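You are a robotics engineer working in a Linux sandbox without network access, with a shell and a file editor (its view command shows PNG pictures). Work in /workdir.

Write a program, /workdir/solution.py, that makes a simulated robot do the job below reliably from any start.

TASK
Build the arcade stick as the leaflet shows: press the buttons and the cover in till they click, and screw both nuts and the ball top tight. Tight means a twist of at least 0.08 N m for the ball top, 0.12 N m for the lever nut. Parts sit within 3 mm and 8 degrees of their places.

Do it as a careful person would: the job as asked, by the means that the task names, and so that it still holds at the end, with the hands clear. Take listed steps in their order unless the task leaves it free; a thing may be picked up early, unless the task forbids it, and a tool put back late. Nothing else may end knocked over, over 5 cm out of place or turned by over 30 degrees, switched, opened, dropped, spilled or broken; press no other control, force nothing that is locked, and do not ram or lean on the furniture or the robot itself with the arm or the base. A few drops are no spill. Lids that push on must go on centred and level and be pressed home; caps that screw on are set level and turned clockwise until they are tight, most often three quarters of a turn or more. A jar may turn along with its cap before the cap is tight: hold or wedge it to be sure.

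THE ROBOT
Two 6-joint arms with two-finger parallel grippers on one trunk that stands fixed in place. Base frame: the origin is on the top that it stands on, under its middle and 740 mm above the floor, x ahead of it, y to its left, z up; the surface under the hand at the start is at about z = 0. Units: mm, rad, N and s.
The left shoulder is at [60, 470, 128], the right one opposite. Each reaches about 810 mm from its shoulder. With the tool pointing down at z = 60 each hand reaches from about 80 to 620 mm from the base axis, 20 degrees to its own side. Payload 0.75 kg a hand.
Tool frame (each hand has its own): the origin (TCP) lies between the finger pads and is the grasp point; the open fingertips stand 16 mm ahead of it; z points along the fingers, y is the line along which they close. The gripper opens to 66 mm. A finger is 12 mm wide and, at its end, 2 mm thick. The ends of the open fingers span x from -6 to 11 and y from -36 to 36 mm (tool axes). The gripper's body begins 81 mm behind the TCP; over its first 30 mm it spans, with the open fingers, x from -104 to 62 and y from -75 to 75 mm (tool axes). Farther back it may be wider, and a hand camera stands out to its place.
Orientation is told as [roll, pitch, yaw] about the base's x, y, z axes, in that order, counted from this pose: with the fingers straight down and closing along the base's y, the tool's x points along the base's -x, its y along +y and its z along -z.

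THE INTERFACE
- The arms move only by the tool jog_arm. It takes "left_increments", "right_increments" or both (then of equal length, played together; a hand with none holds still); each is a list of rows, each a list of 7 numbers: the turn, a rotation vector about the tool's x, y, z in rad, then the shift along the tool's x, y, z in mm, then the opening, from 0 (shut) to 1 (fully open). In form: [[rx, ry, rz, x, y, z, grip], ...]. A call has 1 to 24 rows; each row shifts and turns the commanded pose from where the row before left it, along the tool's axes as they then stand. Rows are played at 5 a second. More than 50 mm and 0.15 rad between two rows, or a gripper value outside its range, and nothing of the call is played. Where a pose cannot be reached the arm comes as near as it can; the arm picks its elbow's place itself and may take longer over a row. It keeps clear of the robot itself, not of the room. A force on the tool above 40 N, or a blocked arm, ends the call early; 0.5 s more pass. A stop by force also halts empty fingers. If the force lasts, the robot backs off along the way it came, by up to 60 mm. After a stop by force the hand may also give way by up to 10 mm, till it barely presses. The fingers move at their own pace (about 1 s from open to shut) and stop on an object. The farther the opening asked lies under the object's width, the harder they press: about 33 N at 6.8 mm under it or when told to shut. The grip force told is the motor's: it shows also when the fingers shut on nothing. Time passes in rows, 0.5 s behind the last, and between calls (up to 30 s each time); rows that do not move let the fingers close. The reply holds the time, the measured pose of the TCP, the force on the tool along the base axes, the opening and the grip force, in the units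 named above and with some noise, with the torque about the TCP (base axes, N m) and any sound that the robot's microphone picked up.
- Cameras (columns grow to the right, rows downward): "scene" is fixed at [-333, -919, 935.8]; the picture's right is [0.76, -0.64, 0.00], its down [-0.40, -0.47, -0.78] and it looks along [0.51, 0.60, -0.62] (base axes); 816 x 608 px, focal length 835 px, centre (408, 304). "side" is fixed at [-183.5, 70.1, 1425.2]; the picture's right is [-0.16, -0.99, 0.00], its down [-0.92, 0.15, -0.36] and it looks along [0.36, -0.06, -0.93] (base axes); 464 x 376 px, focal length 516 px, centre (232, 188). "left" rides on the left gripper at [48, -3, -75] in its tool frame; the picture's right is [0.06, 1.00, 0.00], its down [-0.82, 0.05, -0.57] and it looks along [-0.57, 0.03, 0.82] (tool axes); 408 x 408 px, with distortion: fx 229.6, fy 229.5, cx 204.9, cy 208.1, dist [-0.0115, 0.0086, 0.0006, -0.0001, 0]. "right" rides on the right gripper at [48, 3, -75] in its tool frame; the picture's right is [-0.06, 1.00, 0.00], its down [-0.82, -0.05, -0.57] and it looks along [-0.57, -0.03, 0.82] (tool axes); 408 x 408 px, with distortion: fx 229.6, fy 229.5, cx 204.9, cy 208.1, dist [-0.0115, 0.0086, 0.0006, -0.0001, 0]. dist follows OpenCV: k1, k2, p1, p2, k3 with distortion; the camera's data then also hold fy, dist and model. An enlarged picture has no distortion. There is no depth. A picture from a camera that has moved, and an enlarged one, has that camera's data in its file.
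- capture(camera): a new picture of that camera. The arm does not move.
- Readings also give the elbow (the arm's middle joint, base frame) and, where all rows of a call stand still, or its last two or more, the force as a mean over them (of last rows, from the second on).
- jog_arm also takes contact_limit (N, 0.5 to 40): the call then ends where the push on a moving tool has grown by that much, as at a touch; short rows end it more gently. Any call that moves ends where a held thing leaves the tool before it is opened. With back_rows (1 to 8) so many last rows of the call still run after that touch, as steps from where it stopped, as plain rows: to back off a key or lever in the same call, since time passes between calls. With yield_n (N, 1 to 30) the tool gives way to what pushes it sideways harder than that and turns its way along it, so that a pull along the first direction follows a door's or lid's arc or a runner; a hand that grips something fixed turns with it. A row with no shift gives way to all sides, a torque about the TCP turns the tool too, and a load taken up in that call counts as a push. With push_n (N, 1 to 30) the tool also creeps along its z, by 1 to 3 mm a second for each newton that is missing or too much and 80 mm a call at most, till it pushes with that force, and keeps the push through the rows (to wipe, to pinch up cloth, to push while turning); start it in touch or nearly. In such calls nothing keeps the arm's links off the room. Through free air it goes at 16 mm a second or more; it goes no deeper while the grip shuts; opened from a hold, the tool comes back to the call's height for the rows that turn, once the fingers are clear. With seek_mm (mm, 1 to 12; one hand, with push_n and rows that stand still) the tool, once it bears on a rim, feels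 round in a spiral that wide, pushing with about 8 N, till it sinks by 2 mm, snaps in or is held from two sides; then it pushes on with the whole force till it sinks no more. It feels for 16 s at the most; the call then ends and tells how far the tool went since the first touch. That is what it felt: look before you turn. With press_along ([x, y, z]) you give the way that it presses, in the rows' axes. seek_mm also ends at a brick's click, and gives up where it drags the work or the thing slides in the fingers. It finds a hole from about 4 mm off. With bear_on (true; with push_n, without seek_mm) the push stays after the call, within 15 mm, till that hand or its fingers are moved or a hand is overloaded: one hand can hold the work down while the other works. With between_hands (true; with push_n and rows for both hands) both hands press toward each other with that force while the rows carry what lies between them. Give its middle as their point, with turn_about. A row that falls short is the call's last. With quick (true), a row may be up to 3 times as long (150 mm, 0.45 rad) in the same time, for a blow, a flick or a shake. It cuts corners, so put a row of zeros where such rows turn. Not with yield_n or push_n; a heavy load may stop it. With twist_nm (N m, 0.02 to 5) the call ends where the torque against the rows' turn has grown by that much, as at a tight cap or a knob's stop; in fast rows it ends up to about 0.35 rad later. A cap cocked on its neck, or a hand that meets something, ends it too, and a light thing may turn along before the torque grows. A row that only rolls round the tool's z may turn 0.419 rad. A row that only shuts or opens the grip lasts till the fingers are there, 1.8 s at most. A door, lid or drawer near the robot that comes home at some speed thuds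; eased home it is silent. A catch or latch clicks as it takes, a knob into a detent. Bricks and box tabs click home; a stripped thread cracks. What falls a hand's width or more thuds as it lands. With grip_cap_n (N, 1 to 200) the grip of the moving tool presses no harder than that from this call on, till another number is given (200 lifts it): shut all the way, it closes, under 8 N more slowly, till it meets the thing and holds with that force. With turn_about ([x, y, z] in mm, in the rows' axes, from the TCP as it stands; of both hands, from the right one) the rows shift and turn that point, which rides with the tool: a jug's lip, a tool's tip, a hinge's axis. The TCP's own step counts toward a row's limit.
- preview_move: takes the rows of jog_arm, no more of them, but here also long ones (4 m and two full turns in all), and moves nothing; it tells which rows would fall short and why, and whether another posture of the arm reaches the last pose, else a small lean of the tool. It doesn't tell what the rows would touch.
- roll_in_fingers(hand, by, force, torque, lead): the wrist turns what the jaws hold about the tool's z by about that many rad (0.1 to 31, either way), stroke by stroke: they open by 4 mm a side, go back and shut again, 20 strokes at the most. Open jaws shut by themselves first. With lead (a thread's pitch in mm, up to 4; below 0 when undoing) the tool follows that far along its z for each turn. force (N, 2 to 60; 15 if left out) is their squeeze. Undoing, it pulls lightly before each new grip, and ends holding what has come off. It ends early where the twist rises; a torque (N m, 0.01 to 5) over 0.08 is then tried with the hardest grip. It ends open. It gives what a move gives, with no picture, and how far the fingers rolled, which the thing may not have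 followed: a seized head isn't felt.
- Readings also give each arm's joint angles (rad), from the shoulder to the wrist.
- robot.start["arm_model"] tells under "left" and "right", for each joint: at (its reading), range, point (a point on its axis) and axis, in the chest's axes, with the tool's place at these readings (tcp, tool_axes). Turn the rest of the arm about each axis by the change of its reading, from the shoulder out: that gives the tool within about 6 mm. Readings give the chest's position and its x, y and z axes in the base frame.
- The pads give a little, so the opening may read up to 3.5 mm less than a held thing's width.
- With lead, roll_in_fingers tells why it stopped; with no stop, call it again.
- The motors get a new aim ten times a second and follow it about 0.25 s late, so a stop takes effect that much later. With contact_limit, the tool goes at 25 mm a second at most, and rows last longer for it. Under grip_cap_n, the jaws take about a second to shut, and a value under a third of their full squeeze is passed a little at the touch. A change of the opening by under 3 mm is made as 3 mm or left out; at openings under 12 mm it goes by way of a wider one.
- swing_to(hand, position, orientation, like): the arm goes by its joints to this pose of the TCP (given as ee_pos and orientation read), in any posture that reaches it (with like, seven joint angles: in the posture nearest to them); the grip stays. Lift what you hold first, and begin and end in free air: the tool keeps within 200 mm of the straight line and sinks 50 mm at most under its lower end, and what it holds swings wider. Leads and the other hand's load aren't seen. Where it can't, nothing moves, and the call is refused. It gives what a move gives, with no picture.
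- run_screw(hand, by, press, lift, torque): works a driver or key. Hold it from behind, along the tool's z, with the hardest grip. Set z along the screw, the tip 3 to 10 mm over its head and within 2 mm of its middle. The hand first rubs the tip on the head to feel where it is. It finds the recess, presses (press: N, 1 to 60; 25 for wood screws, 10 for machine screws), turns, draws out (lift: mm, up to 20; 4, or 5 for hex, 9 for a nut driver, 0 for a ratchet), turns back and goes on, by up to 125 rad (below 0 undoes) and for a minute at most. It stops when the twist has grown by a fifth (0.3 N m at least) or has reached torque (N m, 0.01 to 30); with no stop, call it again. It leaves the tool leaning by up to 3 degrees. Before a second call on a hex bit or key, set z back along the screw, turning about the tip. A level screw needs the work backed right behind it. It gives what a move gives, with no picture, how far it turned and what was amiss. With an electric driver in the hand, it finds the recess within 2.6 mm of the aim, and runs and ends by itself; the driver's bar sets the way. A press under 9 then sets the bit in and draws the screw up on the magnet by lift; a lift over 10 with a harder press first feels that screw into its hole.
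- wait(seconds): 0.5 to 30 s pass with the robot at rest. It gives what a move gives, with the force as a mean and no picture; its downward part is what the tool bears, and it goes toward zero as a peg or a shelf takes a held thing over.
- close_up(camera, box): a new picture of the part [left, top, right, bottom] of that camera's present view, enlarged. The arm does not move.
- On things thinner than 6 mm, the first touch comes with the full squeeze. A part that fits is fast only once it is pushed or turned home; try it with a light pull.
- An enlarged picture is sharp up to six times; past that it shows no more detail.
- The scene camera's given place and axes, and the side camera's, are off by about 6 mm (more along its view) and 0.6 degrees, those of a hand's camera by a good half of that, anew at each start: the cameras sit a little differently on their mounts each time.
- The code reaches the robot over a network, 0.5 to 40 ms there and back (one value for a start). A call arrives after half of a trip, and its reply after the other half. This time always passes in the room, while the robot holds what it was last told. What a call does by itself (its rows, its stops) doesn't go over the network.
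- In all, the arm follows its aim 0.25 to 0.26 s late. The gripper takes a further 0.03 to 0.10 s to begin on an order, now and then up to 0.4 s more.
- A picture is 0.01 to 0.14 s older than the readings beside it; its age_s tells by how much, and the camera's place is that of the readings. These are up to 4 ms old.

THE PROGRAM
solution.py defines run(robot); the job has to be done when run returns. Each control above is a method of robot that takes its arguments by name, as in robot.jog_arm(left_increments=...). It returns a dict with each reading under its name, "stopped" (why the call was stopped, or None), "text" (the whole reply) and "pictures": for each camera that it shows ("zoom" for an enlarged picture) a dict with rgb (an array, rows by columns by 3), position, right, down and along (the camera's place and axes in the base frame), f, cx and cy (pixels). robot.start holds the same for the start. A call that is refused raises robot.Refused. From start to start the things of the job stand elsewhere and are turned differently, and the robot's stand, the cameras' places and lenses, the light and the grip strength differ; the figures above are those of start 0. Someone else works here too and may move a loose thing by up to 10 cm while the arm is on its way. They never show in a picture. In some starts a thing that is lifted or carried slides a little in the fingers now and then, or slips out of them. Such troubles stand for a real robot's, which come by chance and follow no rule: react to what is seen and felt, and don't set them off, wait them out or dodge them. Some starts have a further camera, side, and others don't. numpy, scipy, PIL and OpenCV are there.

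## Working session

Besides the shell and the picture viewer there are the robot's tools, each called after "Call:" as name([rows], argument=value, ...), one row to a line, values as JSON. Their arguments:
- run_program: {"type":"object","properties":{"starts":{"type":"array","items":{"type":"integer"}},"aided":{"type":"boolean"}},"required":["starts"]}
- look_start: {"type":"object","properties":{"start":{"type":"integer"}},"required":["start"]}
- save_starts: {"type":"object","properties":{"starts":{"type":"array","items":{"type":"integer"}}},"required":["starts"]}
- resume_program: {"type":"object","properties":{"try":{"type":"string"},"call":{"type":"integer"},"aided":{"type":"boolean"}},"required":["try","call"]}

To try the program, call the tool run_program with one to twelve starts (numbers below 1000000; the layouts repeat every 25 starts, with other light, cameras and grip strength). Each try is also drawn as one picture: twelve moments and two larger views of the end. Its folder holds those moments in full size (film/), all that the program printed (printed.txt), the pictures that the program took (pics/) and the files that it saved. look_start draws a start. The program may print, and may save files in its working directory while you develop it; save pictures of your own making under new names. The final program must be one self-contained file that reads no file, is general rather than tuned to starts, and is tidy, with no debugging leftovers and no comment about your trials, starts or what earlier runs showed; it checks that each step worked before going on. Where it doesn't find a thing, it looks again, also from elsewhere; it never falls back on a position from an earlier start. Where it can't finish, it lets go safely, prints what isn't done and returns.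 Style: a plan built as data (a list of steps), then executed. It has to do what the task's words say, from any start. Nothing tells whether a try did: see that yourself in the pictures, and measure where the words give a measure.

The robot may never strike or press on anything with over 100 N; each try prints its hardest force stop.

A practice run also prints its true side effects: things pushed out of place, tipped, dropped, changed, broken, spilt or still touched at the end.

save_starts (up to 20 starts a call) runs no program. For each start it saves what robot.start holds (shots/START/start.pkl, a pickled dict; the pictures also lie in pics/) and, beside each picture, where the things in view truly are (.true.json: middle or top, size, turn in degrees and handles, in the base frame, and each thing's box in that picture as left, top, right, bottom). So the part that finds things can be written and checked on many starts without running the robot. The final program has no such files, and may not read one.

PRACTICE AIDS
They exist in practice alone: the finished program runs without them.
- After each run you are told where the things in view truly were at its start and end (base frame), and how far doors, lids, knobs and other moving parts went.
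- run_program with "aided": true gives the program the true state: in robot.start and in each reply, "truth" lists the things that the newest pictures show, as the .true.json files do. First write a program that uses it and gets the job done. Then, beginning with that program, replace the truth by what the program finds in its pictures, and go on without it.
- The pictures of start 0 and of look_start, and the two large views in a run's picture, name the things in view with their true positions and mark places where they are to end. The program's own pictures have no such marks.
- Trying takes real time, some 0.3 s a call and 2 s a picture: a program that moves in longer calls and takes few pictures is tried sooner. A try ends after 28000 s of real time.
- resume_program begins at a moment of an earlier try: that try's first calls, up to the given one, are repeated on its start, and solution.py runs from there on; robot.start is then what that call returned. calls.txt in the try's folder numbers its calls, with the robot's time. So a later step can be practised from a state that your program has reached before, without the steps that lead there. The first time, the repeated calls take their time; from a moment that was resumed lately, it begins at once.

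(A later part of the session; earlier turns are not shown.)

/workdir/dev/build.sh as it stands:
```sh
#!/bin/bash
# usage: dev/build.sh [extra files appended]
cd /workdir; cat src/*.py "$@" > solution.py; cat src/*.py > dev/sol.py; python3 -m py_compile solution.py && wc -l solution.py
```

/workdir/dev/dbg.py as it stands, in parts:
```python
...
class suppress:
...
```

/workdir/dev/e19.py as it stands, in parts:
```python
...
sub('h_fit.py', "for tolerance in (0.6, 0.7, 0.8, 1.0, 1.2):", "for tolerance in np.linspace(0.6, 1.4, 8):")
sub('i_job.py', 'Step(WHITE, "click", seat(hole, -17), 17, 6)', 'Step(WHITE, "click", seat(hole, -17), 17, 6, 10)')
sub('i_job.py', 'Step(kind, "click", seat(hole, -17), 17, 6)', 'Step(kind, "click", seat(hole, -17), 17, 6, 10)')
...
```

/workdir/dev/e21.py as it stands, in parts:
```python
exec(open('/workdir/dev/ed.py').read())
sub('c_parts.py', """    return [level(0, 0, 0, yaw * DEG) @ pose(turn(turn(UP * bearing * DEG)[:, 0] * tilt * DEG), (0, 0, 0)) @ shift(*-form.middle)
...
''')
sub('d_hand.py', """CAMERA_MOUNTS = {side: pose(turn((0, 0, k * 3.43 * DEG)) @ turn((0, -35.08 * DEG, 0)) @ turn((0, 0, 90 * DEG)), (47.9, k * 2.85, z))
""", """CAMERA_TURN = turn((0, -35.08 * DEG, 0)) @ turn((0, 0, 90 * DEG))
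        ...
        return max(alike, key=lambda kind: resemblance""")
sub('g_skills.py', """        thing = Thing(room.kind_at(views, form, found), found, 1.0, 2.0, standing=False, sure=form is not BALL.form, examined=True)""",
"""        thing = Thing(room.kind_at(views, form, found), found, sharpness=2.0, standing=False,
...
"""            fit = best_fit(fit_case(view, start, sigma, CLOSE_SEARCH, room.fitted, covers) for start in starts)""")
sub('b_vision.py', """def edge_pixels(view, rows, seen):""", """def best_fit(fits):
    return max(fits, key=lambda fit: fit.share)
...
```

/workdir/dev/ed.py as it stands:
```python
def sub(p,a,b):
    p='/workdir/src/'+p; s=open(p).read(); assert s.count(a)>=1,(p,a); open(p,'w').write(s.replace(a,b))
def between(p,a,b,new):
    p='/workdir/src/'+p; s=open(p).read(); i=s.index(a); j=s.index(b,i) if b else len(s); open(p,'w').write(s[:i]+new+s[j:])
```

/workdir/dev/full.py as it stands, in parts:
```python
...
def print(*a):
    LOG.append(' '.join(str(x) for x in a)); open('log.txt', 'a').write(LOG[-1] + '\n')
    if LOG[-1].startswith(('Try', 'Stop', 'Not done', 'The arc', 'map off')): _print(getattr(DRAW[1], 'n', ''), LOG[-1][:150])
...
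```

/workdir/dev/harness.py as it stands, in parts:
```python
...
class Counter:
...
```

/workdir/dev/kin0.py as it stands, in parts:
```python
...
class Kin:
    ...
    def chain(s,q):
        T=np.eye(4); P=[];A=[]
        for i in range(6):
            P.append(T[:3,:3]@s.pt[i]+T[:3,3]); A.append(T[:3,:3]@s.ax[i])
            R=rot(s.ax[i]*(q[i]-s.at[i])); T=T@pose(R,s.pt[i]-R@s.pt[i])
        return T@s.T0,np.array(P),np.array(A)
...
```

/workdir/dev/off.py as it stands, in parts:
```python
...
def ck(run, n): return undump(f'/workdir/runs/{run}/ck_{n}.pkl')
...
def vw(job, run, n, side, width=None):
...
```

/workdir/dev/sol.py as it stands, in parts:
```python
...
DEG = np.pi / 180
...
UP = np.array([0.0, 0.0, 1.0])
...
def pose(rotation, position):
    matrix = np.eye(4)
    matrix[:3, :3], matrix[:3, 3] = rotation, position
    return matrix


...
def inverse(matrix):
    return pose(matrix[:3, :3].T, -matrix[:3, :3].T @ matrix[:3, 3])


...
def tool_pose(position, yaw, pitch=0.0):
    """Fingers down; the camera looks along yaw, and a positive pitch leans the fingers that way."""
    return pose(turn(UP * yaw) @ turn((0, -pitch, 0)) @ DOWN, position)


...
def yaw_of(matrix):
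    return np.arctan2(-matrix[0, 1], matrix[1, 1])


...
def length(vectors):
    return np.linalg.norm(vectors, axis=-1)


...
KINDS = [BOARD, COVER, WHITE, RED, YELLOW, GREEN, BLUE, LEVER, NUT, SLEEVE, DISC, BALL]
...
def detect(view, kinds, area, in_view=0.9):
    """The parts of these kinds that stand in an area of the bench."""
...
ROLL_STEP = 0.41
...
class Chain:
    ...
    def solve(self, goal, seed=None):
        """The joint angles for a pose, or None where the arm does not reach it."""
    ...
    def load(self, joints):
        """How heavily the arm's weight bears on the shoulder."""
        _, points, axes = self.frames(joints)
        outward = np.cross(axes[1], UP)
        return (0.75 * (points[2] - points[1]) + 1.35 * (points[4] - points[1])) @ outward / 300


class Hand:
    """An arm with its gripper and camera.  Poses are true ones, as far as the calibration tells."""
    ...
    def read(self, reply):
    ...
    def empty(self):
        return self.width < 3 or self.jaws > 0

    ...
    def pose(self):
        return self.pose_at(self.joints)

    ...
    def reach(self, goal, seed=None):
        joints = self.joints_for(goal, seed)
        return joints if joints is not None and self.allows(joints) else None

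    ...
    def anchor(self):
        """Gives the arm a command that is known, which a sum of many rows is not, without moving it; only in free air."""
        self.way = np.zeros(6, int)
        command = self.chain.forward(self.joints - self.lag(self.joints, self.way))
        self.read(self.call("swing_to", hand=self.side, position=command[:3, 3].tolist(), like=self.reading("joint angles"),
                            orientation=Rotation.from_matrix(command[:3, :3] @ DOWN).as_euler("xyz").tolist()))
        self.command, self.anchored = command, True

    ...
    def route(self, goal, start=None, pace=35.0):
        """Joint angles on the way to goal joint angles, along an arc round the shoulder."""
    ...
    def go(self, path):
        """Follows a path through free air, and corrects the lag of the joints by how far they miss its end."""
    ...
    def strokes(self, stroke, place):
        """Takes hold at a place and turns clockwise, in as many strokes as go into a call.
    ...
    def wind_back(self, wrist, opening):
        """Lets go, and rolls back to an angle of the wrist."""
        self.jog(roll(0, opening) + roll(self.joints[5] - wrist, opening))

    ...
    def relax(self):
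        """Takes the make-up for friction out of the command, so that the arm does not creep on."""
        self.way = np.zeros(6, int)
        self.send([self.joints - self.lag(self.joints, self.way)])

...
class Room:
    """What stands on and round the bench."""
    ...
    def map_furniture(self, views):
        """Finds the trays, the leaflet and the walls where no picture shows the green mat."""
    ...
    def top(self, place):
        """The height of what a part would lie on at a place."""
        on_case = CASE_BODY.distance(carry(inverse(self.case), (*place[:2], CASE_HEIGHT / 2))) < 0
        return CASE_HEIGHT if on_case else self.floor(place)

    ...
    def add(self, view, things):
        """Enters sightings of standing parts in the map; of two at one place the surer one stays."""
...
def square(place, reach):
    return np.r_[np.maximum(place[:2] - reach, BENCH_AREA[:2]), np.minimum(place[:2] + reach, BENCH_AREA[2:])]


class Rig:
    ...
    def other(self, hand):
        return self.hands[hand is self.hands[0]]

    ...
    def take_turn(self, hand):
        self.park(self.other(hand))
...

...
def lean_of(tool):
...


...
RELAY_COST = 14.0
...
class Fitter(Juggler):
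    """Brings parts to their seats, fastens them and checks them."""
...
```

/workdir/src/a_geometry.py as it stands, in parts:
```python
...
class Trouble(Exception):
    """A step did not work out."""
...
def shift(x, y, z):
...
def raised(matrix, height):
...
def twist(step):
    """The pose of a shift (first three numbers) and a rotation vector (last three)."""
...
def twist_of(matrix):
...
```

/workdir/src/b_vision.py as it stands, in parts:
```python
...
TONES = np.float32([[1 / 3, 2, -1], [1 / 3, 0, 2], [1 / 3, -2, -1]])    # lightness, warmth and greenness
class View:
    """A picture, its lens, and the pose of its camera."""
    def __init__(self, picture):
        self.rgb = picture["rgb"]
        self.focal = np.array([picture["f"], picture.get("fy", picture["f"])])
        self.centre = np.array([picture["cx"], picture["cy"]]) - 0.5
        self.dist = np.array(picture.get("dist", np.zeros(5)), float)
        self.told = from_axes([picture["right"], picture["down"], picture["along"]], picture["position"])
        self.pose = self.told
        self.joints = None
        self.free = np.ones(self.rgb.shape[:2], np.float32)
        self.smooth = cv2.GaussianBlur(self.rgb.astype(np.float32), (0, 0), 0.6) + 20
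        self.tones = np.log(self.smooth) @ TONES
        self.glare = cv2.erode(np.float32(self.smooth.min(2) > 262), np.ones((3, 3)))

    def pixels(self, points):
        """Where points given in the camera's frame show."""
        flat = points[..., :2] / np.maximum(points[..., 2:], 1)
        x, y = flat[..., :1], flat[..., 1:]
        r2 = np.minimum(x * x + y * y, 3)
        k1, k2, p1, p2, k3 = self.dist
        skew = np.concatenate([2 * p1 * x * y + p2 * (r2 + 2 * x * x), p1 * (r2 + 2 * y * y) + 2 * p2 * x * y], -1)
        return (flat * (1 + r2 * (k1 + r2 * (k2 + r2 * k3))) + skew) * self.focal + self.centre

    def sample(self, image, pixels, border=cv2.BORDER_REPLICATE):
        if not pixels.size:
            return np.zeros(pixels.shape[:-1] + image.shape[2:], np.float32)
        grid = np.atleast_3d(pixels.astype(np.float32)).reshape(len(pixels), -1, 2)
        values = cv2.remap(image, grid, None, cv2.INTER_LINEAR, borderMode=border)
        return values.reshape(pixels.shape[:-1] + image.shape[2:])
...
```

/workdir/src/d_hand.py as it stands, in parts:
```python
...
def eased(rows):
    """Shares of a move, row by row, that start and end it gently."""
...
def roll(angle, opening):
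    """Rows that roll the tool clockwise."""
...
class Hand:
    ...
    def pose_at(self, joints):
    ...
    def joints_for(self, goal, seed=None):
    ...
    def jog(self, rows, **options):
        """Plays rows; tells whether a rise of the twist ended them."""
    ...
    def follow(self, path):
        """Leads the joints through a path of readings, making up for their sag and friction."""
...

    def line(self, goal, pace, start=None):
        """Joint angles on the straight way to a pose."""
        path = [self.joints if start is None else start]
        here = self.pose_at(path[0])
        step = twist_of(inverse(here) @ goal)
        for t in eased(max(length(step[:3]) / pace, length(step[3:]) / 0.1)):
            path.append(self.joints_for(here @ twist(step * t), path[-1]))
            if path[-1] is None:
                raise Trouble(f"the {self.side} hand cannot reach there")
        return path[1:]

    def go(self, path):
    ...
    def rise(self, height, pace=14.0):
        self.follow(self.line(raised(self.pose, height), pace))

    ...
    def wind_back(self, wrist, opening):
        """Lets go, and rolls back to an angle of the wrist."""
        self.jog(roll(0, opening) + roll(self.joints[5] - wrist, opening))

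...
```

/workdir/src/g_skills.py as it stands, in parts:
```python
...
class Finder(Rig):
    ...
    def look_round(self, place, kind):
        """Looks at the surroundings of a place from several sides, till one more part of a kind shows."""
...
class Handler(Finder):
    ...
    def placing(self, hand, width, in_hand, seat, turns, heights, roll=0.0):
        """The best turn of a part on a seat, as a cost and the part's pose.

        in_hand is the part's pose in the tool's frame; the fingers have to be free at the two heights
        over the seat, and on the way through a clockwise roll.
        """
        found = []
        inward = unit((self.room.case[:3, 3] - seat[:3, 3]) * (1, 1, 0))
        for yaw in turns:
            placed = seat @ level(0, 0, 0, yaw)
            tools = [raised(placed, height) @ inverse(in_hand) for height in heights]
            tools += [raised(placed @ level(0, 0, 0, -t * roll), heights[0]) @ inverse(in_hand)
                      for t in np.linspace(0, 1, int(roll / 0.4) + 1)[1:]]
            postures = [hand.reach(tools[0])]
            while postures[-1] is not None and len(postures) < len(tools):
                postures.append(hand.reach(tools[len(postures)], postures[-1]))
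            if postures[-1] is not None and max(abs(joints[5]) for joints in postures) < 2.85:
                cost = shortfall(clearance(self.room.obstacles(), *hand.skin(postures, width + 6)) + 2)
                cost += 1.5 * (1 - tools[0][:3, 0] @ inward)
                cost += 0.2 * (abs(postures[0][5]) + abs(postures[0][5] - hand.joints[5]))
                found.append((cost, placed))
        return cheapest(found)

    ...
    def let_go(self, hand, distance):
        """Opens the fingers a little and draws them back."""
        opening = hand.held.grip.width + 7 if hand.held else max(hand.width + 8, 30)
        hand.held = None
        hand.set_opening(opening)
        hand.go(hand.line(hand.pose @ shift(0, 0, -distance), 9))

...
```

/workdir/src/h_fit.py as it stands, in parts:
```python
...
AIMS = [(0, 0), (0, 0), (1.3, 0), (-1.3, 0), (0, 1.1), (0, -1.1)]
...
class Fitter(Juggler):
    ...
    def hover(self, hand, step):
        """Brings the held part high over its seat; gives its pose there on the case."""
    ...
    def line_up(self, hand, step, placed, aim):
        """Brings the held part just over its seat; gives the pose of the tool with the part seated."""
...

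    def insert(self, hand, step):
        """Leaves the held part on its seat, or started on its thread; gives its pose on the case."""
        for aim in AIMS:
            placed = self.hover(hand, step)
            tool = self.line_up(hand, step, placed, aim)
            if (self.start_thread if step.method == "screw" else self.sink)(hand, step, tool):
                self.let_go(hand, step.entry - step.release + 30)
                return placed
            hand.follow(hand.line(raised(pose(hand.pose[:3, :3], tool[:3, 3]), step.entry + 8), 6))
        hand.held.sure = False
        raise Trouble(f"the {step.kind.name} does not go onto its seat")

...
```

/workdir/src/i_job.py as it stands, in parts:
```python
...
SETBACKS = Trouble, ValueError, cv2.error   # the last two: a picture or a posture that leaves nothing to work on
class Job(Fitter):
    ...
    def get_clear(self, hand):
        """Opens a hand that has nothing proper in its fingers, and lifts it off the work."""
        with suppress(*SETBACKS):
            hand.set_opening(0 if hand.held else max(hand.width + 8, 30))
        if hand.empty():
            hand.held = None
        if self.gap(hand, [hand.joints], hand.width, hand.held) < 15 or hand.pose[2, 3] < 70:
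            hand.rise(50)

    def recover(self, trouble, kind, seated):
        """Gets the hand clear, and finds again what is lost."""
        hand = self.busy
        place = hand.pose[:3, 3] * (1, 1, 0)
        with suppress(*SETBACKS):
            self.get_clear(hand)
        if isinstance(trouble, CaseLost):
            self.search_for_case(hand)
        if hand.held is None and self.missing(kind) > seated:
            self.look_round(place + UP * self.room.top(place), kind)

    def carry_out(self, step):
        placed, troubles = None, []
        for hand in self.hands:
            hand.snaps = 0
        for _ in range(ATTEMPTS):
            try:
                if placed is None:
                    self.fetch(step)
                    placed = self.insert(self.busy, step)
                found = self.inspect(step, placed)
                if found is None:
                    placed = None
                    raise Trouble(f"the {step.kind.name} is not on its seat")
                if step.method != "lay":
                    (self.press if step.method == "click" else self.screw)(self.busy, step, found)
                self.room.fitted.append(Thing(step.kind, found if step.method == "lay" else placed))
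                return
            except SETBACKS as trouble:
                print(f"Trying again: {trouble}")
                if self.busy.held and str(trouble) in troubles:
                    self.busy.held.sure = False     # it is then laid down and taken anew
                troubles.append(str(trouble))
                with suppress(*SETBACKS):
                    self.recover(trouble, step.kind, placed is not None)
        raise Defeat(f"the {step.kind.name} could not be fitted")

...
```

```bash
cd /workdir; ls shots | tr '\n' ' '; cat > /tmp/t1.py <<'E'
exec(open('/workdir/dev/off.py').read())
import pickle
st=pickle.load(open('/workdir/shots/21/start.pkl','rb'))
class R: start=st
h=Hand(R,'right'); print(h.chain.limits, h.chain.shoulder)
for n in ('803_zoom','809_right','811_right','853_right','980_right','986_right','996_right','1000_right','1019_right','1024_right','1067_right','1072_right'):
    v=View(load('/workdir/runs/044_start196/pics/'+n)); T=v.told@inverse(h.told_mount)
    j=h.chain.solve(T)
    print(n, T[:3,3], j, round(lean_of(T)/DEG,1), round(yaw_of(T)/DEG), length((T[:3,3]-h.chain.shoulder)[:2]))
E
python3 /tmp/t1.py
```

```text
0 1 10 11 12 13 14 15 16 17 18 19 2 20 21 22 23 24 25 26 27 28 29 3 30 31 32 33 34 35 36 37 38 39 4 5 6 7 8 9 [[-3.05  3.05]
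 [-1.82  1.22]
 [ 0.03  3.11]
 [-3.05  3.05]
 [-1.83  2.2 ]
 [-3.05  3.05]] [  60.29 -469.88  127.9 ]
803_zoom [434.22   7.68  16.13] [ 0.97  1.06  0.55 -0.19  1.46 -1.99] 11.5 170 606.5322752863758
809_right [193.74  58.6  105.64] [ 1.38  0.6   1.11 -0.16  1.29 -2.33] 11.8 -146 545.069952905545
811_right [195.51  59.12  77.47] [ 1.37  0.63  1.16 -0.16  1.22 -2.31] 11.8 -146 546.0072724728827
853_right [196.29  61.54  87.48] [ 1.32  0.8   0.8   0.01  1.58 -0.85] 2.2 124 548.5467445078241
980_right [204.79  56.89  86.13] [ 1.3   0.8   0.8  -0.01  1.59 -0.85] 2.9 123 546.2268369789167
986_right [198.37  55.83  76.79] [ 1.34  0.79  0.86 -0.06  1.55 -0.85] 4.5 125 543.5417255871052
996_right [200.22  55.34 109.97] [1.31 0.73 0.85 0.   1.56 0.75] 0.2 32 543.5406449833725
1000_right [202.24  54.24  91.29] [1.3  0.72 0.92 0.   1.5  0.42] 0.3 50 542.9967769272525
1019_right [201.47  52.27 105.78] [ 1.31  0.72  0.88  0.    1.55 -2.71] 0.5 -130 540.8931380047732
1024_right [203.46  54.04  95.05] [1.3  0.72 0.91 0.01 1.5  0.42] 0.4 50 543.1247305000016
1067_right [198.78  51.91 107.36] [ 1.31  0.71  0.89  0.    1.54 -2.67] 0.3 -132 539.850524683916
1072_right [203.46  53.73  95.6 ] [1.3  0.72 0.91 0.   1.51 0.42] 0.3 51 542.8330920693603
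```

```bash
cd /workdir; awk '{d=$2-p; p=$2} $1>=674 && $1<=712 {printf "%s:%.1f ", $1, d}' runs/044_start196/calls.txt; echo; echo; awk '{d=$2-p; p=$2} $1>=1005 {printf "%s:%.1f ", $1, d}' runs/044_start196/calls.txt; echo; cat dev/full.py dev/dbg.py dev/guard.py; ls runs | grep -E 'start(21|146|46|71|121)$'; grep -h "twist\|left\b" runs/043_start146/log.txt | head -50
```

```text
674:0.2 675:2.0 676:1.9 677:0.9 678:4.9 679:2.0 680:5.3 681:1.9 682:5.4 683:1.9 684:5.7 685:2.1 686:5.8 687:1.9 688:5.7 689:1.9 690:5.9 691:2.2 692:4.9 693:2.1 694:5.9 695:1.9 696:5.7 697:1.9 698:2.1 699:1.4 700:1.8 701:1.1 702:1.0 703:1.1 704:1.2 705:1.1 706:1.1 707:1.1 708:1.0 709:1.1 710:1.3 711:2.1 712:2.2 

1005:1.4 1006:5.7 1007:4.3 1008:0.1 1009:2.1 1010:1.9 1011:0.9 1012:4.9 1013:1.7 1014:1.5 1015:1.3 1016:1.7 1017:1.7 1018:1.5 1019:2.2 1020:1.5 1021:2.1 1022:1.6 1023:2.1 1024:1.5 1025:2.1 1026:1.7 1027:1.7 1028:2.6 1029:1.7 1030:1.5 1031:1.2 1032:1.5 1033:1.3 1034:1.5 1035:2.5 1036:1.7 1037:1.4 1038:1.5 1039:1.7 1040:1.5 1041:1.3 1042:1.5 1043:2.1 1044:1.5 1045:1.3 1046:1.5 1047:2.3 1048:1.0 1049:5.5 1050:1.7 
_run = run
_carry = Job.carry_out
def _step(job, step):
    k = PLAN.index(step) if False else [s is step for s in PLAN].index(True)
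    if k == 0:
        DRAW[:] = True, job.hands[0].robot
        n = [t.kind for t in job.room.loose]
        print('map off:', {kind.name: n.count(kind) for kind in KINDS if n.count(kind) != kind.count})
        checkpoint(job, 'surveyed')
    print(f'== step {k} {step.kind.name}'); t = time.time()
    _carry(job, step)
    checkpoint(job, f'step {k} done, {time.time() - t:.0f} s real, clock {job.busy.reply["clock"]}')
Job.carry_out = _step
_print = print
LOG = []
def print(*a):
    LOG.append(' '.join(str(x) for x in a)); open('log.txt', 'a').write(LOG[-1] + '\n')
    if LOG[-1].startswith(('Try', 'Stop', 'Not done', 'The arc', 'map off')): _print(getattr(DRAW[1], 'n', ''), LOG[-1][:150])
def run(robot):
    _run(Counter(robot))
_recover = Job.recover
def _rec(job, *a):
    if not isinstance(a[0], Trouble): print('ODD', ''.join(traceback.format_exception(a[0])))
    checkpoint(job, 'trouble'); _recover(job, *a)
Job.recover = _rec

_fit_edges = fit_edges
DRAW = [False, 0]
PENDING = {}
def fit_edges(view, edges, prior, sigma, reaches, start=None):
    fit = _fit_edges(view, edges, prior, sigma, reaches, start)
    if DRAW[0] and sys._getframe(2).f_code.co_name not in ('detect', 'fit_together'):
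        if not hasattr(view, 'name'): view.name = f'o{DRAW[1].n:04d}'
        if fit.share > getattr(view, 'best', -1):
            view.best = fit.share; PENDING[view.name] = view, [(edges(fit.seen), fit.seen)]
    return fit
def flush():
    for name, (view, items) in PENDING.items(): overlay(view, items, name)
    PENDING.clear()
_checkpoint = checkpoint
def checkpoint(job, label=''):
    flush(); _checkpoint(job, label)
def upgrade(job, draw=True):
    job.__class__ = Job
    for h in job.hands: h.jaws = getattr(h, 'jaws', getattr(h, 'grip', 1.0))
    job.room.tones = Room().tones | getattr(job.room, 'tones', {})
    DRAW[:] = draw, job.hands[0].robot
    return job
def note(*words):
    if words[0] == 'lag': return open('lag.txt', 'a').write(' '.join(str(w) for w in (getattr(DRAW[1], "n", ""), *words)) + '\n')
    print(f'{getattr(DRAW[1], "n", "")}  ', *[round(float(w), 2) if isinstance(w, (float, np.floating)) else w for w in words])
def steps(job, ks):
    for k in ks:
        print(f'== step {k} {PLAN[k].kind.name}'); t = time.time()
        job.carry_out(PLAN[k])
        checkpoint(job, f'step {k} done, {time.time() - t:.0f} s real, clock {job.busy.reply["clock"]}')
def light(view):
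    v = copy(view); v.free = v.free.astype(np.uint8); del v.smooth, v.tones, v.glare; return v
def heavy(v):
    v.free = v.free.astype(np.float32); v.smooth = cv2.GaussianBlur(v.rgb.astype(np.float32), (0, 0), 0.6) + 20; v.tones = np.log(v.smooth) @ TONES; v.glare = cv2.erode(np.float32(v.smooth.min(2) > 262), np.ones((3, 3))); return v
_locate = locate
def locate(views, form, place, bodies):
    t = time.time(); ev, score, found = _locate(views, form, place, bodies)
    if DRAW[0]:
        dump(([light(v) for v in views], form, place, bodies, found), f'ex_{DRAW[1].n}.pkl'); ims = []
        for v in views:
            seen = inverse(v.pose) @ found; overlay(v, [(showing_edges(v, form, seen, in_frame(v.pose, bodies)), seen)], '_t'); ims.append(cv2.resize(cv2.imread('_t.jpg'), (500, 500), interpolation=cv2.INTER_AREA))
        cv2.imwrite(f'x{DRAW[1].n:04d}{int(form.radius)}.jpg', np.hstack(ims)); note('  locate time', time.time() - t)
    return ev, score, found
_follow_up = Finder.follow_up
def _fu(job, views, kind, near, tried):
    if DRAW[0]: dump(([light(v) for v in views], kind, near, job.room), f'fu_{DRAW[1].n}.pkl'); cv2.imwrite(f'f{DRAW[1].n:04d}.jpg', views[0].rgb[:, :, ::-1])
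    return _follow_up(job, views, kind, near, tried)
Finder.follow_up = _fu
class suppress:
    def __init__(self, *k): self.k = k
    def __enter__(self): pass
    def __exit__(self, t, e, tb):
        if t and issubclass(t, self.k):
            print('suppressed', repr(e)[:100] if issubclass(t, Trouble) else 'ODD ' + ''.join(traceback.format_exception(e))); return True

_dev_run = run
def run(robot):
    try: _dev_run(robot)
    except Exception as e:
        open('log.txt', 'a').write(traceback.format_exc()); _print('CRASH', repr(e)[:200])
041_start121
043_start146
104   grasp left [598.25 332.47   0.  ] 7.44 28 22.0 True
132   grasp left [214.65 222.17   4.  ] 22.95 57 22.0 True
604   grasp left [222.   336.68   4.  ] 3.58 21 12.0 True
633   grasp left [363.42 215.1    4.  ] 1.01 32 0.0 True
666   left 4.83 [ 0.03  2.63 -1.94] [1.0, -2.3, -0.7]
668   left 4.31 [-0.26  1.83 -0.41] [-3.0, 2.2, -1.1]
670   left 3.79 [-0.76  0.8   0.93] [-0.8, 1.7, -0.9]
672   left 3.27 [ 0.1  -0.1   1.73] [0.3, 0.5, -0.6]
674   left 2.74 [ 0.78 -0.62  2.06] [0.7, 0.2, -0.8]
676   left 2.22 [ 0.4  -0.11  1.99] [-1.6, 2.4, 0.4]
678   left 1.7 [-0.33 -0.3   1.68] [-1.1, 2.1, -0.1]
680   left 1.18 [ 0.75 -1.04  1.64] [0.8, -0.9, 1.5]
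682   left 0.66 [-0.56 -0.81  0.73] [-0.4, 1.6, 0.5]
684   left 0.13 [ 0.03 -0.52  0.45] [0.2, -0.5, 1.1]
686   left -0.39 [-0.54  0.38 -0.09] [0.8, -0.2, 0.8]
691   twist 0.0 18.4 [279.87  62.16  73.42] [0.1, -3.5, 0.1]
692   twist 0.05 18.0 [279.76  61.57  73.5 ] [-0.2, -3.4, -0.7]
693   twist 0.08 17.7 [279.56  61.46  73.6 ] [-2.4, -0.4, 0.9]
694   twist 0.17 17.7 [279.66  61.67  73.69] [-0.3, -3.2, 1.1]
695   twist 0.19 17.7 [279.65  61.67  73.69] [0.6, -2.7, -0.2]
696   twist 0.18 17.7 [279.55  61.68  73.68] [-1.2, 0.1, 0.5]
697   twist 0.22 17.7 [279.55  61.78  73.69] [0.8, -3.1, 0.3]
698   twist 0.16 17.7 [279.55  61.67  73.7 ] [-1.2, -0.9, 0.3]
699   twist 0.22 17.7 [279.44  61.67  73.78] [-2.9, 0.8, 0.1]
700   twist 0.24 17.7 [279.45  61.68  73.78] [-1.2, -0.8, 0.0]
701   twist 0.25 17.7 [279.35  61.78  73.78] [-0.1, -2.2, 0.5]
703   grasp left [433.12 106.03   0.  ] 1.71 32 0.0 True
737   left 4.58 [ 0.02  0.28 -1.28] [-0.9, 1.7, -1.1]
739   left 4.06 [ 1.09 -0.86 -0.23] [0.7, -1.1, 0.2]
741   left 3.53 [-0.57  0.46 -0.11] [-0.5, 1.1, -0.2]
743   left 3.01 [0.42 0.78 0.49] [1.0, -0.2, -1.0]
745   left 2.49 [0.   0.26 1.13] [0.6, -0.6, 0.5]
747   left 1.97 [0.   0.05 2.05] [-0.3, -0.1, -0.7]
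749   left 1.44 [ 0.19 -0.26  2.28] [-0.1, 1.8, -0.3]
751   left 0.92 [ 0.08 -0.23  2.27] [0.0, 0.7, -0.1]
753   left 0.4 [-0.44 -0.74  2.4 ] [-0.7, 0.4, 0.7]
755   left -0.12 [0.75 0.05 1.71] [0.2, -0.8, 0.1]
760   twist 0.17 18.4 [198.05  63.17  73.58] [2.4, -2.8, -4.9]
761   twist 0.21 18.4 [197.96  63.28  73.58] [1.0, -2.6, -4.3]
762   twist 0.22 18.4 [198.07  63.48  73.68] [2.2, -2.0, -7.6]
763   twist 0.26 18.4 [198.28  64.17  73.49] [1.7, -0.6, -6.8]
765   grasp left [235.61 151.19   0.  ] 1.35 25 0.0 True
796   grasp left [534.49 248.7    0.  ] 6.98 34 22.0 True
823   grasp left [261.63 429.64   0.  ] 1.35 47 0.0 True
868   left 8.09 [-0.34 -0.24  2.35] [-0.9, 1.5, -2.2]
870   left 7.44 [ 0.45 -0.86  3.22] [-0.1, -0.1, 0.0]
872   left 6.79 [ 0.25 -0.65  3.47] [1.5, -3.1, 0.5]
874   left 6.14 [ 0.11 -1.06  2.61] [1.5, -2.0, 0.2]
876   left 5.48 [0.02 0.15 2.77] [1.1, -2.3, 1.4]
878   left 4.83 [-0.29 -0.26  2.42] [-1.2, 1.7, 0.0]
```

```bash
cd /workdir; cat > dev/p1.py <<'E'

def run(robot):
    robot = Counter(robot)
    left, right = Hand(robot, "left"), Hand(robot, "right")
    left.anchor(); left.go(left.route(left.reach(tool_pose((330, 400, 240), 0))))
    right.anchor(); right.jaws = 28 / 66
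    for z in (160, 100):
        right.go(right.route(right.reach(tool_pose((203, 54, z), 50 * DEG))))
    print(right.joints, right.pose[:3, 3])
    right.relax(); wrist = right.joints[5]; place = right.pose[:3, 3]
    for k in range(4):
        a = right.strokes(4 * ROLL_STEP, place)
        print(k, a, right.joints, right.pose[:3, 3], right.reply["stopped"], [l for l in right.reply["text"].split("\n") if not l.startswith(("left_", "right_", "chest"))])
        right.wind_back(wrist, 28)
        print("  back", right.joints, right.pose[:3, 3], [l for l in right.reply["text"].split("\n") if not l.startswith(("left_", "right_", "chest"))])
E
dev/build.sh dev/harness.py dev/p1.py
```

```text
2652 solution.py
```

Call:
run_program(starts=[196])

```text
start 196: the program ran to its end; ended at 25 s after 14 calls; force stops 0; side effects: none; picture: runs/045_start196/film.png
truly, at the start (base frame, mm): arcade stick case middle [269.0, -30.0, 29.0], turned -89.0 degrees; lever unit middle [222.0, 337.0, 39.0], turned -101.0 degrees; shaft sleeve middle [236.0, 151.0, 16.0], turned -68.0 degrees; dust disc middle [534.0, 250.0, 5.0], turned -7.0 degrees; encoder board middle [599.0, 334.0, 7.0], turned -121.0 degrees; large push button middle [284.0, -310.0, 17.0], turned -90.0 degrees; large push button middle [413.0, -223.0, 17.0], turned 87.0 degrees; large push button middle [200.0, -396.0, 17.0], turned -142.0 degrees; large push button middle [491.0, -263.0, 13.0], turned 30.0 degrees; large push button middle [409.0, -63.0, 13.0], turned 110.0 degrees; large push button middle [346.0, -310.0, 17.0], turned -90.0 degrees; large push button middle [406.0, -276.0, 17.0], turned -86.0 degrees; large push button middle [376.0, -461.0, 13.0], turned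 155.0 degrees; small push button middle [303.0, -397.0, 17.0], turned -155.0 degrees; small push button middle [284.0, -248.0, 17.0], turned -90.0 degrees; small push button middle [510.0, -373.0, 13.0], turned 96.0 degrees
truly, at the end (base frame, mm): arcade stick case middle [269.0, -30.0, 29.0], turned -89.0 degrees; lever unit middle [222.0, 337.0, 39.0], turned -101.0 degrees; dust disc middle [534.0, 250.0, 5.0], turned -7.0 degrees; encoder board middle [599.0, 334.0, 7.0], turned -121.0 degrees; large push button middle [284.0, -310.0, 17.0], turned -90.0 degrees; large push button middle [413.0, -223.0, 17.0], turned 87.0 degrees; large push button middle [200.0, -396.0, 17.0], turned -142.0 degrees; large push button middle [491.0, -263.0, 13.0], turned 30.0 degrees; large push button middle [409.0, -63.0, 13.0], turned 110.0 degrees; large push button middle [346.0, -310.0, 17.0], turned -90.0 degrees; large push button middle [406.0, -276.0, 17.0], turned -86.0 degrees; large push button middle [376.0, -461.0, 13.0], turned 155.0 degrees; small push button middle [303.0, -397.0, 17.0], turned -155.0 degrees; small push button middle [284.0, -248.0, 17.0], turned -90.0 degrees; small push button middle [510.0, -373.0, 13.0], turned 96.0 degrees; bay cover middle [215.0, 222.0, 9.0], turned 100.0 degrees
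[ 1.3   0.73  0.88 -0.    1.53  0.43] [203.5  53.8  99.5]
0 3.28 [ 1.3   0.73  0.89 -0.    1.53  2.05] [203.9  53.6 100.3] None ['clock: 15.0', "right joints allow a turn about the tool's z of: [0.873, -5.061]"]
  back [1.3  0.73 0.89 0.   1.52 3.05] [205.5  53.7  98.8] ['clock: 16.7', 'right hand out of reach, approached as far as the arm can: row 4 (row 4: joint 6 at its end (1 is at the shoulder); short by 2.0 mm and 0.209 rad)', "right joints allow a turn about the tool's z of: [0.0, -6.109]"]
1 3.28 [1.3  0.73 0.89 0.01 1.53 3.05] [205.7  53.1  98.3] None ['clock: 18.2', 'right hand out of reach, approached as far as the arm can: row 3 (row 3: joint 6 at its end (1 is at the shoulder); short by 1.0 mm and 0.401 rad)', "right joints allow a turn about the tool's z of: [0.0, -6.109]"]
  back [1.3  0.73 0.89 0.01 1.53 3.05] [205.7  53.   98.5] ['clock: 19.5', 'right hand out of reach, approached as far as the arm can: row 2 (row 2: joint 6 at its end (1 is at the shoulder); short by 1.0 mm and 0.367 rad)', "right joints allow a turn about the tool's z of: [0.0, -6.109]"]
2 3.28 [1.29 0.73 0.89 0.01 1.52 3.05] [206.   53.   98.7] None ['clock: 21.1', 'right hand out of reach, approached as far as the arm can: row 3 (row 3: joint 6 at its end (1 is at the shoulder); short by 1.0 mm and 0.401 rad)', "right joints allow a turn about the tool's z of: [0.0, -6.109]"]
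  back [1.29 0.72 0.9  0.01 1.52 3.05] [206.   52.8  98.8] ['clock: 22.4', 'right hand out of reach, approached as far as the arm can: row 2 (row 2: joint 6 at its end (1 is at the shoulder); short by 1.0 mm and 0.367 rad)', "right joints allow a turn about the tool's z of: [0.0, -6.109]"]
3 3.28 [1.29 0.72 0.89 0.02 1.53 3.05] [206.2  52.8  99.1] None ['clock: 23.9', 'right hand out of reach, approached as far as the arm can: row 3 (row 3: joint 6 at its end (1 is at the shoulder); short by 1.0 mm and 0.401 rad)', "right joints allow a turn about the tool's z of: [0.0, -6.109]"]
  back [1.29 0.72 0.89 0.02 1.53 3.06] [206.5  52.7  99.2] ['clock: 25.2', 'right hand out of reach, approached as far as the arm can: row 2 (row 2: joint 6 at its end (1 is at the shoulder); short by 1.0 mm and 0.367 rad)', "right joints allow a turn about the tool's z of: [0.0, -6.109]"]
```

```bash
cd /workdir; cat > /tmp/e1.py <<'E'
exec(open('/workdir/dev/ed.py').read())
sub('b_vision.py','''        self.free = np.ones(self.rgb.shape[:2], np.float32)
        self.smooth = cv2.GaussianBlur(self.rgb.astype(np.float32), (0, 0), 0.6) + 20
        self.tones = np.log(self.smooth) @ TONES
        self.glare = cv2.erode(np.float32(self.smooth.min(2) > 262), np.ones((3, 3)))
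''','''        self.free = np.ones(self.rgb.shape[:2], np.float32)

    # These are kept only for the pictures last used, which saves much memory.

    @property
    @lru_cache(4)
    def smooth(self):
        return cv2.GaussianBlur(self.rgb.astype(np.float32), (0, 0), 0.6) + 20

    @property
    @lru_cache(4)
    def tones(self):
        return np.log(self.smooth) @ TONES

    @property
    @lru_cache(4)
    def glare(self):
        return cv2.erode(np.float32(self.smooth.min(2) > 262), np.ones((3, 3)))
''')
sub('d_hand.py','''        self.jog(roll(0, opening) + roll(self.joints[5] - wrist, opening))''',
'''        self.jog(roll(0, opening) + roll(self.sign * (self.joints[5] - wrist), opening))''')
sub('d_hand.py','''    def line(self, goal, pace, start=None):
        """Joint angles on the straight way to a pose."""
        path = [self.joints if start is None else start]
        here = self.pose_at(path[0])
        step = twist_of(inverse(here) @ goal)
        for t in eased(max(length(step[:3]) / pace, length(step[3:]) / 0.1)):
            path.append(self.joints_for(here @ twist(step * t), path[-1]))
            if path[-1] is None:
                raise Trouble(f"the {self.side} hand cannot reach there")
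        return path[1:]
''','''    def line(self, goal, pace, least=1.0):
        """Joint angles on the straight way to a pose, or on at least a share of it."""
        path, here = [self.joints], self.pose
        step = twist_of(inverse(here) @ goal)
        for t in eased(max(length(step[:3]) / pace, length(step[3:]) / 0.1)):
            joints = self.joints_for(here @ twist(step * t), path[-1])
            if joints is None and t <= least + 1e-6:
                raise Trouble(f"the {self.side} hand cannot reach there")
            if joints is None:
                break
            path.append(joints)
        return path[1:] or path
''')
sub('d_hand.py','''        self.follow(self.line(raised(self.pose, height), pace))''','''        self.follow(self.line(raised(self.pose, height), pace, 0.0))''')
sub('g_skills.py','''        hand.go(hand.line(hand.pose @ shift(0, 0, -distance), 9))''','''        hand.go(hand.line(hand.pose @ shift(0, 0, -distance), 9, 0.0))''')
E
python3 /tmp/e1.py; grep -n "\.line(.*,.*,.*)" src/*.py | cut -c1-170; grep -n "joints\[5\]\|\[5\]" src/*.py | cut -c1-150; grep -n "import" src/a_geometry.py; sed -n '/^def locate/,/^def colour_patches/p' src/c_parts.py
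```

```text
src/d_hand.py:406:        self.follow(self.line(raised(self.pose, height), pace, 0.0))
src/g_skills.py:259:        hand.go(hand.line(grasp.tool @ shift(0, 0, -26), 14))
src/g_skills.py:304:        hand.go(hand.line(hand.pose @ shift(0, 0, -distance), 9, 0.0))
src/g_skills.py:336:        hand.follow(hand.line(raised(placed @ lying, -2) @ inverse(held.pose), 7))
src/h_fit.py:124:            hand.go(hand.line(raised(case @ placed, step.entry + 3.5) @ inverse(hand.held.pose) @ shift(*aim, 0), 8))
src/h_fit.py:135:            hand.follow(hand.line(raised(tool, depth - 1), 3))
src/h_fit.py:143:        hand.follow(hand.line(raised(tool, step.entry - 4), 2))
src/h_fit.py:153:            hand.follow(hand.line(raised(low, pull), 2))
src/h_fit.py:168:            hand.follow(hand.line(raised(pose(hand.pose[:3, :3], tool[:3, 3]), step.entry + 8), 6))
src/h_fit.py:209:        hand.follow(hand.line(raised(tool, -2), 3))
src/h_fit.py:214:        hand.go(hand.line(raised(tool, 25), 10))
src/c_parts.py:142:        spin = np.eye(6)[5] * 3 * DEG * bool(self.kind.form.symmetry)
src/d_hand.py:117:            seed[5] = wrap(seed[5] + axes[5, 2] * wrap(yaw_of(goal) - yaw_of(tool)))
src/d_hand.py:443:        self.jog(roll(0, opening) + roll(self.sign * (self.joints[5] - wrist), opening))
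src/g_skills.py:31:        return sorted((joints for _, joints in best), key=lambda joints: abs(joints[5] - hand.joints[5]))
src/g_skills.py:166:        if before is None or abs(joints[5]) > 2.7:
src/g_skills.py:177:        grasp.cost += 0.4 * abs(joints[5]) + lift / 2
src/g_skills.py:207:            if postures[-1] is not None and max(abs(joints[5]) for joints in postures) < 2.85:
src/g_skills.py:210:                cost += 0.2 * (abs(postures[0][5]) + abs(postures[0][5] - hand.joints[5]))
src/g_skills.py:369:                strain = sum(abs(joints[3]) + 1 / joints[4] + 0.3 * abs(joints[5]) for joints in (mine, others))
src/h_fit.py:235:        wrist = hand.joints[5]
src/h_fit.py:248:                hand.wind_back(hand.joints[5] if tight else wrist, opening)
7:import re
8:from contextlib import suppress
9:from copy import copy
10:from dataclasses import dataclass
11:from functools import cached_property, lru_cache
12:from itertools import combinations, islice, product
14:import cv2
15:import numpy as np
16:from scipy.optimize import least_squares
17:from scipy.spatial.transform import Rotation
def locate(views, form, place, bodies):
    """The best fit of a part that lies anyhow near a place."""
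    rough, fits = ranked(views, form, attitudes(form), place), []
    for way in (-1, 0, 1):
        for lying, middle in [entry for entry in rough if round(0.8 * entry[0][2, 2]) == way][:3]:
            for step in (9 * DEG, 4 * DEG) if form.large else ():
                near = [pose(turn(np.multiply(vector, step)), (0, 0, 0)) @ lying for vector in product((0, -1, 1), repeat=3)]
                lying, middle = ranked(views, form, near, middle)[0]
            fits.append(fit_together(views, form, shift(*middle) @ lying, bodies))
    note("  located", [(int(a), round(b, 2), int(tilt_of(c) / DEG)) for a, b, c in fits])
    return max(fits, key=lambda fit: fit[0])


def find_hole(view, seen):
    """The direction in which the ball's hole lies, in the ball's frame; None where the picture shows no dark spot on it."""
    ball = BALL.form.solids[0]
    x, y = np.mgrid[-0.9:0.9:0.02, -0.9:0.9:0.02].reshape(2, -1)
    frame = turn(turn_between(UP, inverse(seen)[:3, 3] - UP * ball.z))
    ways = np.c_[x, y, np.sqrt(np.abs(1 - x * x - y * y))][x * x + y * y < 0.85] @ frame.T
    across = unit(np.cross(ways, frame[:, 0]))[:, None]
    angles = np.arange(0, 360, 30)[:, None] * DEG
    circle = np.cos(angles) * across + np.sin(angles) * np.cross(ways[:, None], across)
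    inner, outer = (view.sample(view.smooth[..., 0], view.pixels(carry(seen, UP * ball.z + ball.radius * unit(
        ball.radius * ways[:, None] + radius * circle)))) for radius in (1.8, 4.6))
    darkness = np.maximum(0.75 - inner.max(1) / outer.min(1), 0)
    darkness *= ways @ ways[darkness.argmax()] > 0.98
    note("  hole", darkness.max(), (darkness > 0).sum())
    return unit(darkness @ ways) if darkness.max() > 0.05 else None
```

```bash
cd /workdir; cat > /tmp/e2.py <<'E'
exec(open('/workdir/dev/ed.py').read())
sub('h_fit.py','''    def insert(self, hand, step):
        """Leaves the held part on its seat, or started on its thread; gives its pose on the case."""
        for aim in AIMS:
            placed = self.hover(hand, step)
            tool = self.line_up(hand, step, placed, aim)
            if (self.start_thread if step.method == "screw" else self.sink)(hand, step, tool):
                self.let_go(hand, step.entry - step.release + 30)
                return placed
''','''    def engage(self, hand, step, tool):
        """Tells whether the part is to be left at its seat; so is one that may have dropped in, or may hold to its thread."""
        try:
            return (self.start_thread if step.method == "screw" else self.sink)(hand, step, tool)
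        except Trouble:
            if step.method == "screw" or hand.empty():
                return True
            raise

    def insert(self, hand, step):
        """Leaves the held part on its seat, or started on its thread; gives its pose on the case."""
        for aim in AIMS:
            placed = self.hover(hand, step)
            tool = self.line_up(hand, step, placed, aim)
            if self.engage(hand, step, tool):
                with suppress(Trouble):
                    self.let_go(hand, step.entry - step.release + 30)
                return placed
''')
sub('i_job.py','''                if self.busy.held and str(trouble) in troubles:
                    self.busy.held.sure = False     # it is then laid down and taken anew
                troubles.append(str(trouble))
                with suppress(*SETBACKS):
                    self.recover(trouble, step.kind, placed is not None)
''','''                with suppress(*SETBACKS):
                    self.recover(trouble, step.kind, placed is not None, str(trouble) in troubles)
                troubles.append(str(trouble))
''')
sub('i_job.py','''    def recover(self, trouble, kind, seated):
        """Gets the hand clear, and finds again what is lost."""
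        hand = self.busy
        place = hand.pose[:3, 3] * (1, 1, 0)
''','''    def recover(self, trouble, kind, seated, repeated):
        """Gets the hand clear, and finds again what is lost.

        After a repeated trouble a held part is to be laid down and taken anew, and a seated one is left to the other hand.
        """
        hand = self.busy
        place = hand.pose[:3, 3] * (1, 1, 0)
        if repeated and hand.held:
            hand.held.sure = False
''')
sub('i_job.py','''            self.look_round(place + UP * self.room.top(place), kind)
''','''            self.look_round(place + UP * self.room.top(place), kind)
        elif repeated and seated:
            self.take_turn(self.other(hand))
''')
sub('g_skills.py','''                      for t in np.linspace(0, 1, int(roll / 0.4) + 1)[1:]]
''','''                      for t in np.linspace(0, 1, int(roll / 0.4) + 1)[1:]]
            tools += [tools[-1] @ shift(0, 0, -25)] * bool(roll)
''')
E
python3 /tmp/e2.py; grep -h -B2 "slipped out" runs/04[0-3]_*/log.txt | grep -v "^--" | cut -c1-60 | awk '{print $2}' | sort | uniq -c | sort -rn | head; grep -h "Trying again" runs/04[134]_*/printed.txt | sed 's/^[0-9]* //' | sed -E 's/the (red|yellow|green|blue|white) button/the button/' | sort | uniq -c | sort -rn; sed -n '/def light/,/^_locate/p' dev/dbg.py
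```

```text
     75 again:
     71 DROP
     64 held
     58 Trouble('the
      9 hole
      5 94]
      2 in
      2 96]
      2 95]
      2 93]
      9 Trying again: there is no room to set the button down
      5 Trying again: the nut has slipped out
      4 Trying again: the dust disc has turned in the fingers
      4 Trying again: the dust disc has moved
      4 Trying again: the button has moved
      3 Trying again: the right hand cannot reach there
      2 Trying again: the lever unit has slipped out
      2 Trying again: the fingers have wandered off the nut
      2 Trying again: the dust disc has slipped out
      2 Trying again: the button is no longer where it was
      2 Trying again: the button does not go onto its seat
      1 Trying again: the sleeve has turned in the fingers
      1 Trying again: the nut does not get tight
      1 Trying again: the lever unit is no longer where it was
      1 Trying again: the left hand cannot seat the encoder board
      1 Trying again: the fingers find no room round the lever unit
      1 Trying again: the fingers do not get round the nut
      1 Trying again: the encoder board is no longer where it was
      1 Trying again: the dust disc does not go onto its seat
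      1 Trying again: the cover is not on its seat
      1 Trying again: the cover is no longer where it was
      1 Trying again: the cover has moved
      1 Trying again: the cover does not go onto its seat
      1 Trying again: the case is not where it was
      1 Trying again: the button is not on its seat
      1 Trying again: the button has turned in the fingers
def light(view):
    v = copy(view); v.free = v.free.astype(np.uint8); del v.smooth, v.tones, v.glare; return v
def heavy(v):
    v.free = v.free.astype(np.float32); v.smooth = cv2.GaussianBlur(v.rgb.astype(np.float32), (0, 0), 0.6) + 20; v.tones = np.log(v.smooth) @ TONES; v.glare = cv2.erode(np.float32(v.smooth.min(2) > 262), np.ones((3, 3))); return v
_locate = locate
```

```bash
cd /workdir; python3 - <<'E'
import re
s=open('dev/dbg.py').read()
s=s.replace("v = copy(view); v.free = v.free.astype(np.uint8); del v.smooth, v.tones, v.glare; return v","v = copy(view); v.free = v.free.astype(np.uint8); return v")
s=re.sub(r"v.free = v.free.astype\(np.float32\); v.smooth = .*return v","v.free = v.free.astype(np.float32); return v",s)
open('dev/dbg.py','w').write(s)
E
cat > dev/rightscrew.py <<'E'

_seating = Fitter.seating
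def _forced(job, hand, step, in_hand):
    cost, placed = _seating(job, hand, step, in_hand)
    if step.method == "screw" and hand.side == "left":
        grip = step.kind.form.grip
        if min(_seating(job, job.hands[1], step, inverse(grip.tool(yaw)))[0] for yaw in grip.yaws[:2]) < RELAY_COST - 4:
            cost += 30
    return cost, placed
Fitter.seating = _forced
E
cat > /tmp/t2.py <<'E'
exec(open('/workdir/dev/off.py').read())
import resource, time
job=ck('043_start146', 104); run='043_start146'
calls=[l.split('] ',1)[1].split() for l in open(f'/workdir/runs/{run}/trace.txt')]
ns=[int(c[0]) for c in calls if c[1] in('capture','close_up') and int(c[0])<=104][-48:]
t=time.time()
views=[vw(job,run,n,1 if k<24 else 0) for k,n in enumerate(ns)]
room=Room(); room.case=job.room.case
room.map_furniture(views); print(time.time()-t)
for view in views: room.add(view, detect(view, KINDS, square(view.pose[:3, 3], 400)))
print(time.time()-t, resource.getrusage(resource.RUSAGE_SELF).ru_maxrss/1e3, len(room.loose), len(job.room.loose))
print(max(min(length(a.place-b.place) for b in job.room.loose) for a in room.loose))
E
dev/build.sh; python3 /tmp/t2.py; python3 dev/final.py; dev/build.sh dev/harness.py dev/dbg.py dev/full.py dev/rightscrew.py dev/guard.py
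```

```text
2617 solution.py
5.246335744857788
44.28524136543274 240.156 19 19
0.021644538132955485
2590 lines; longest 128 ; over 130: 0
2765 solution.py
```

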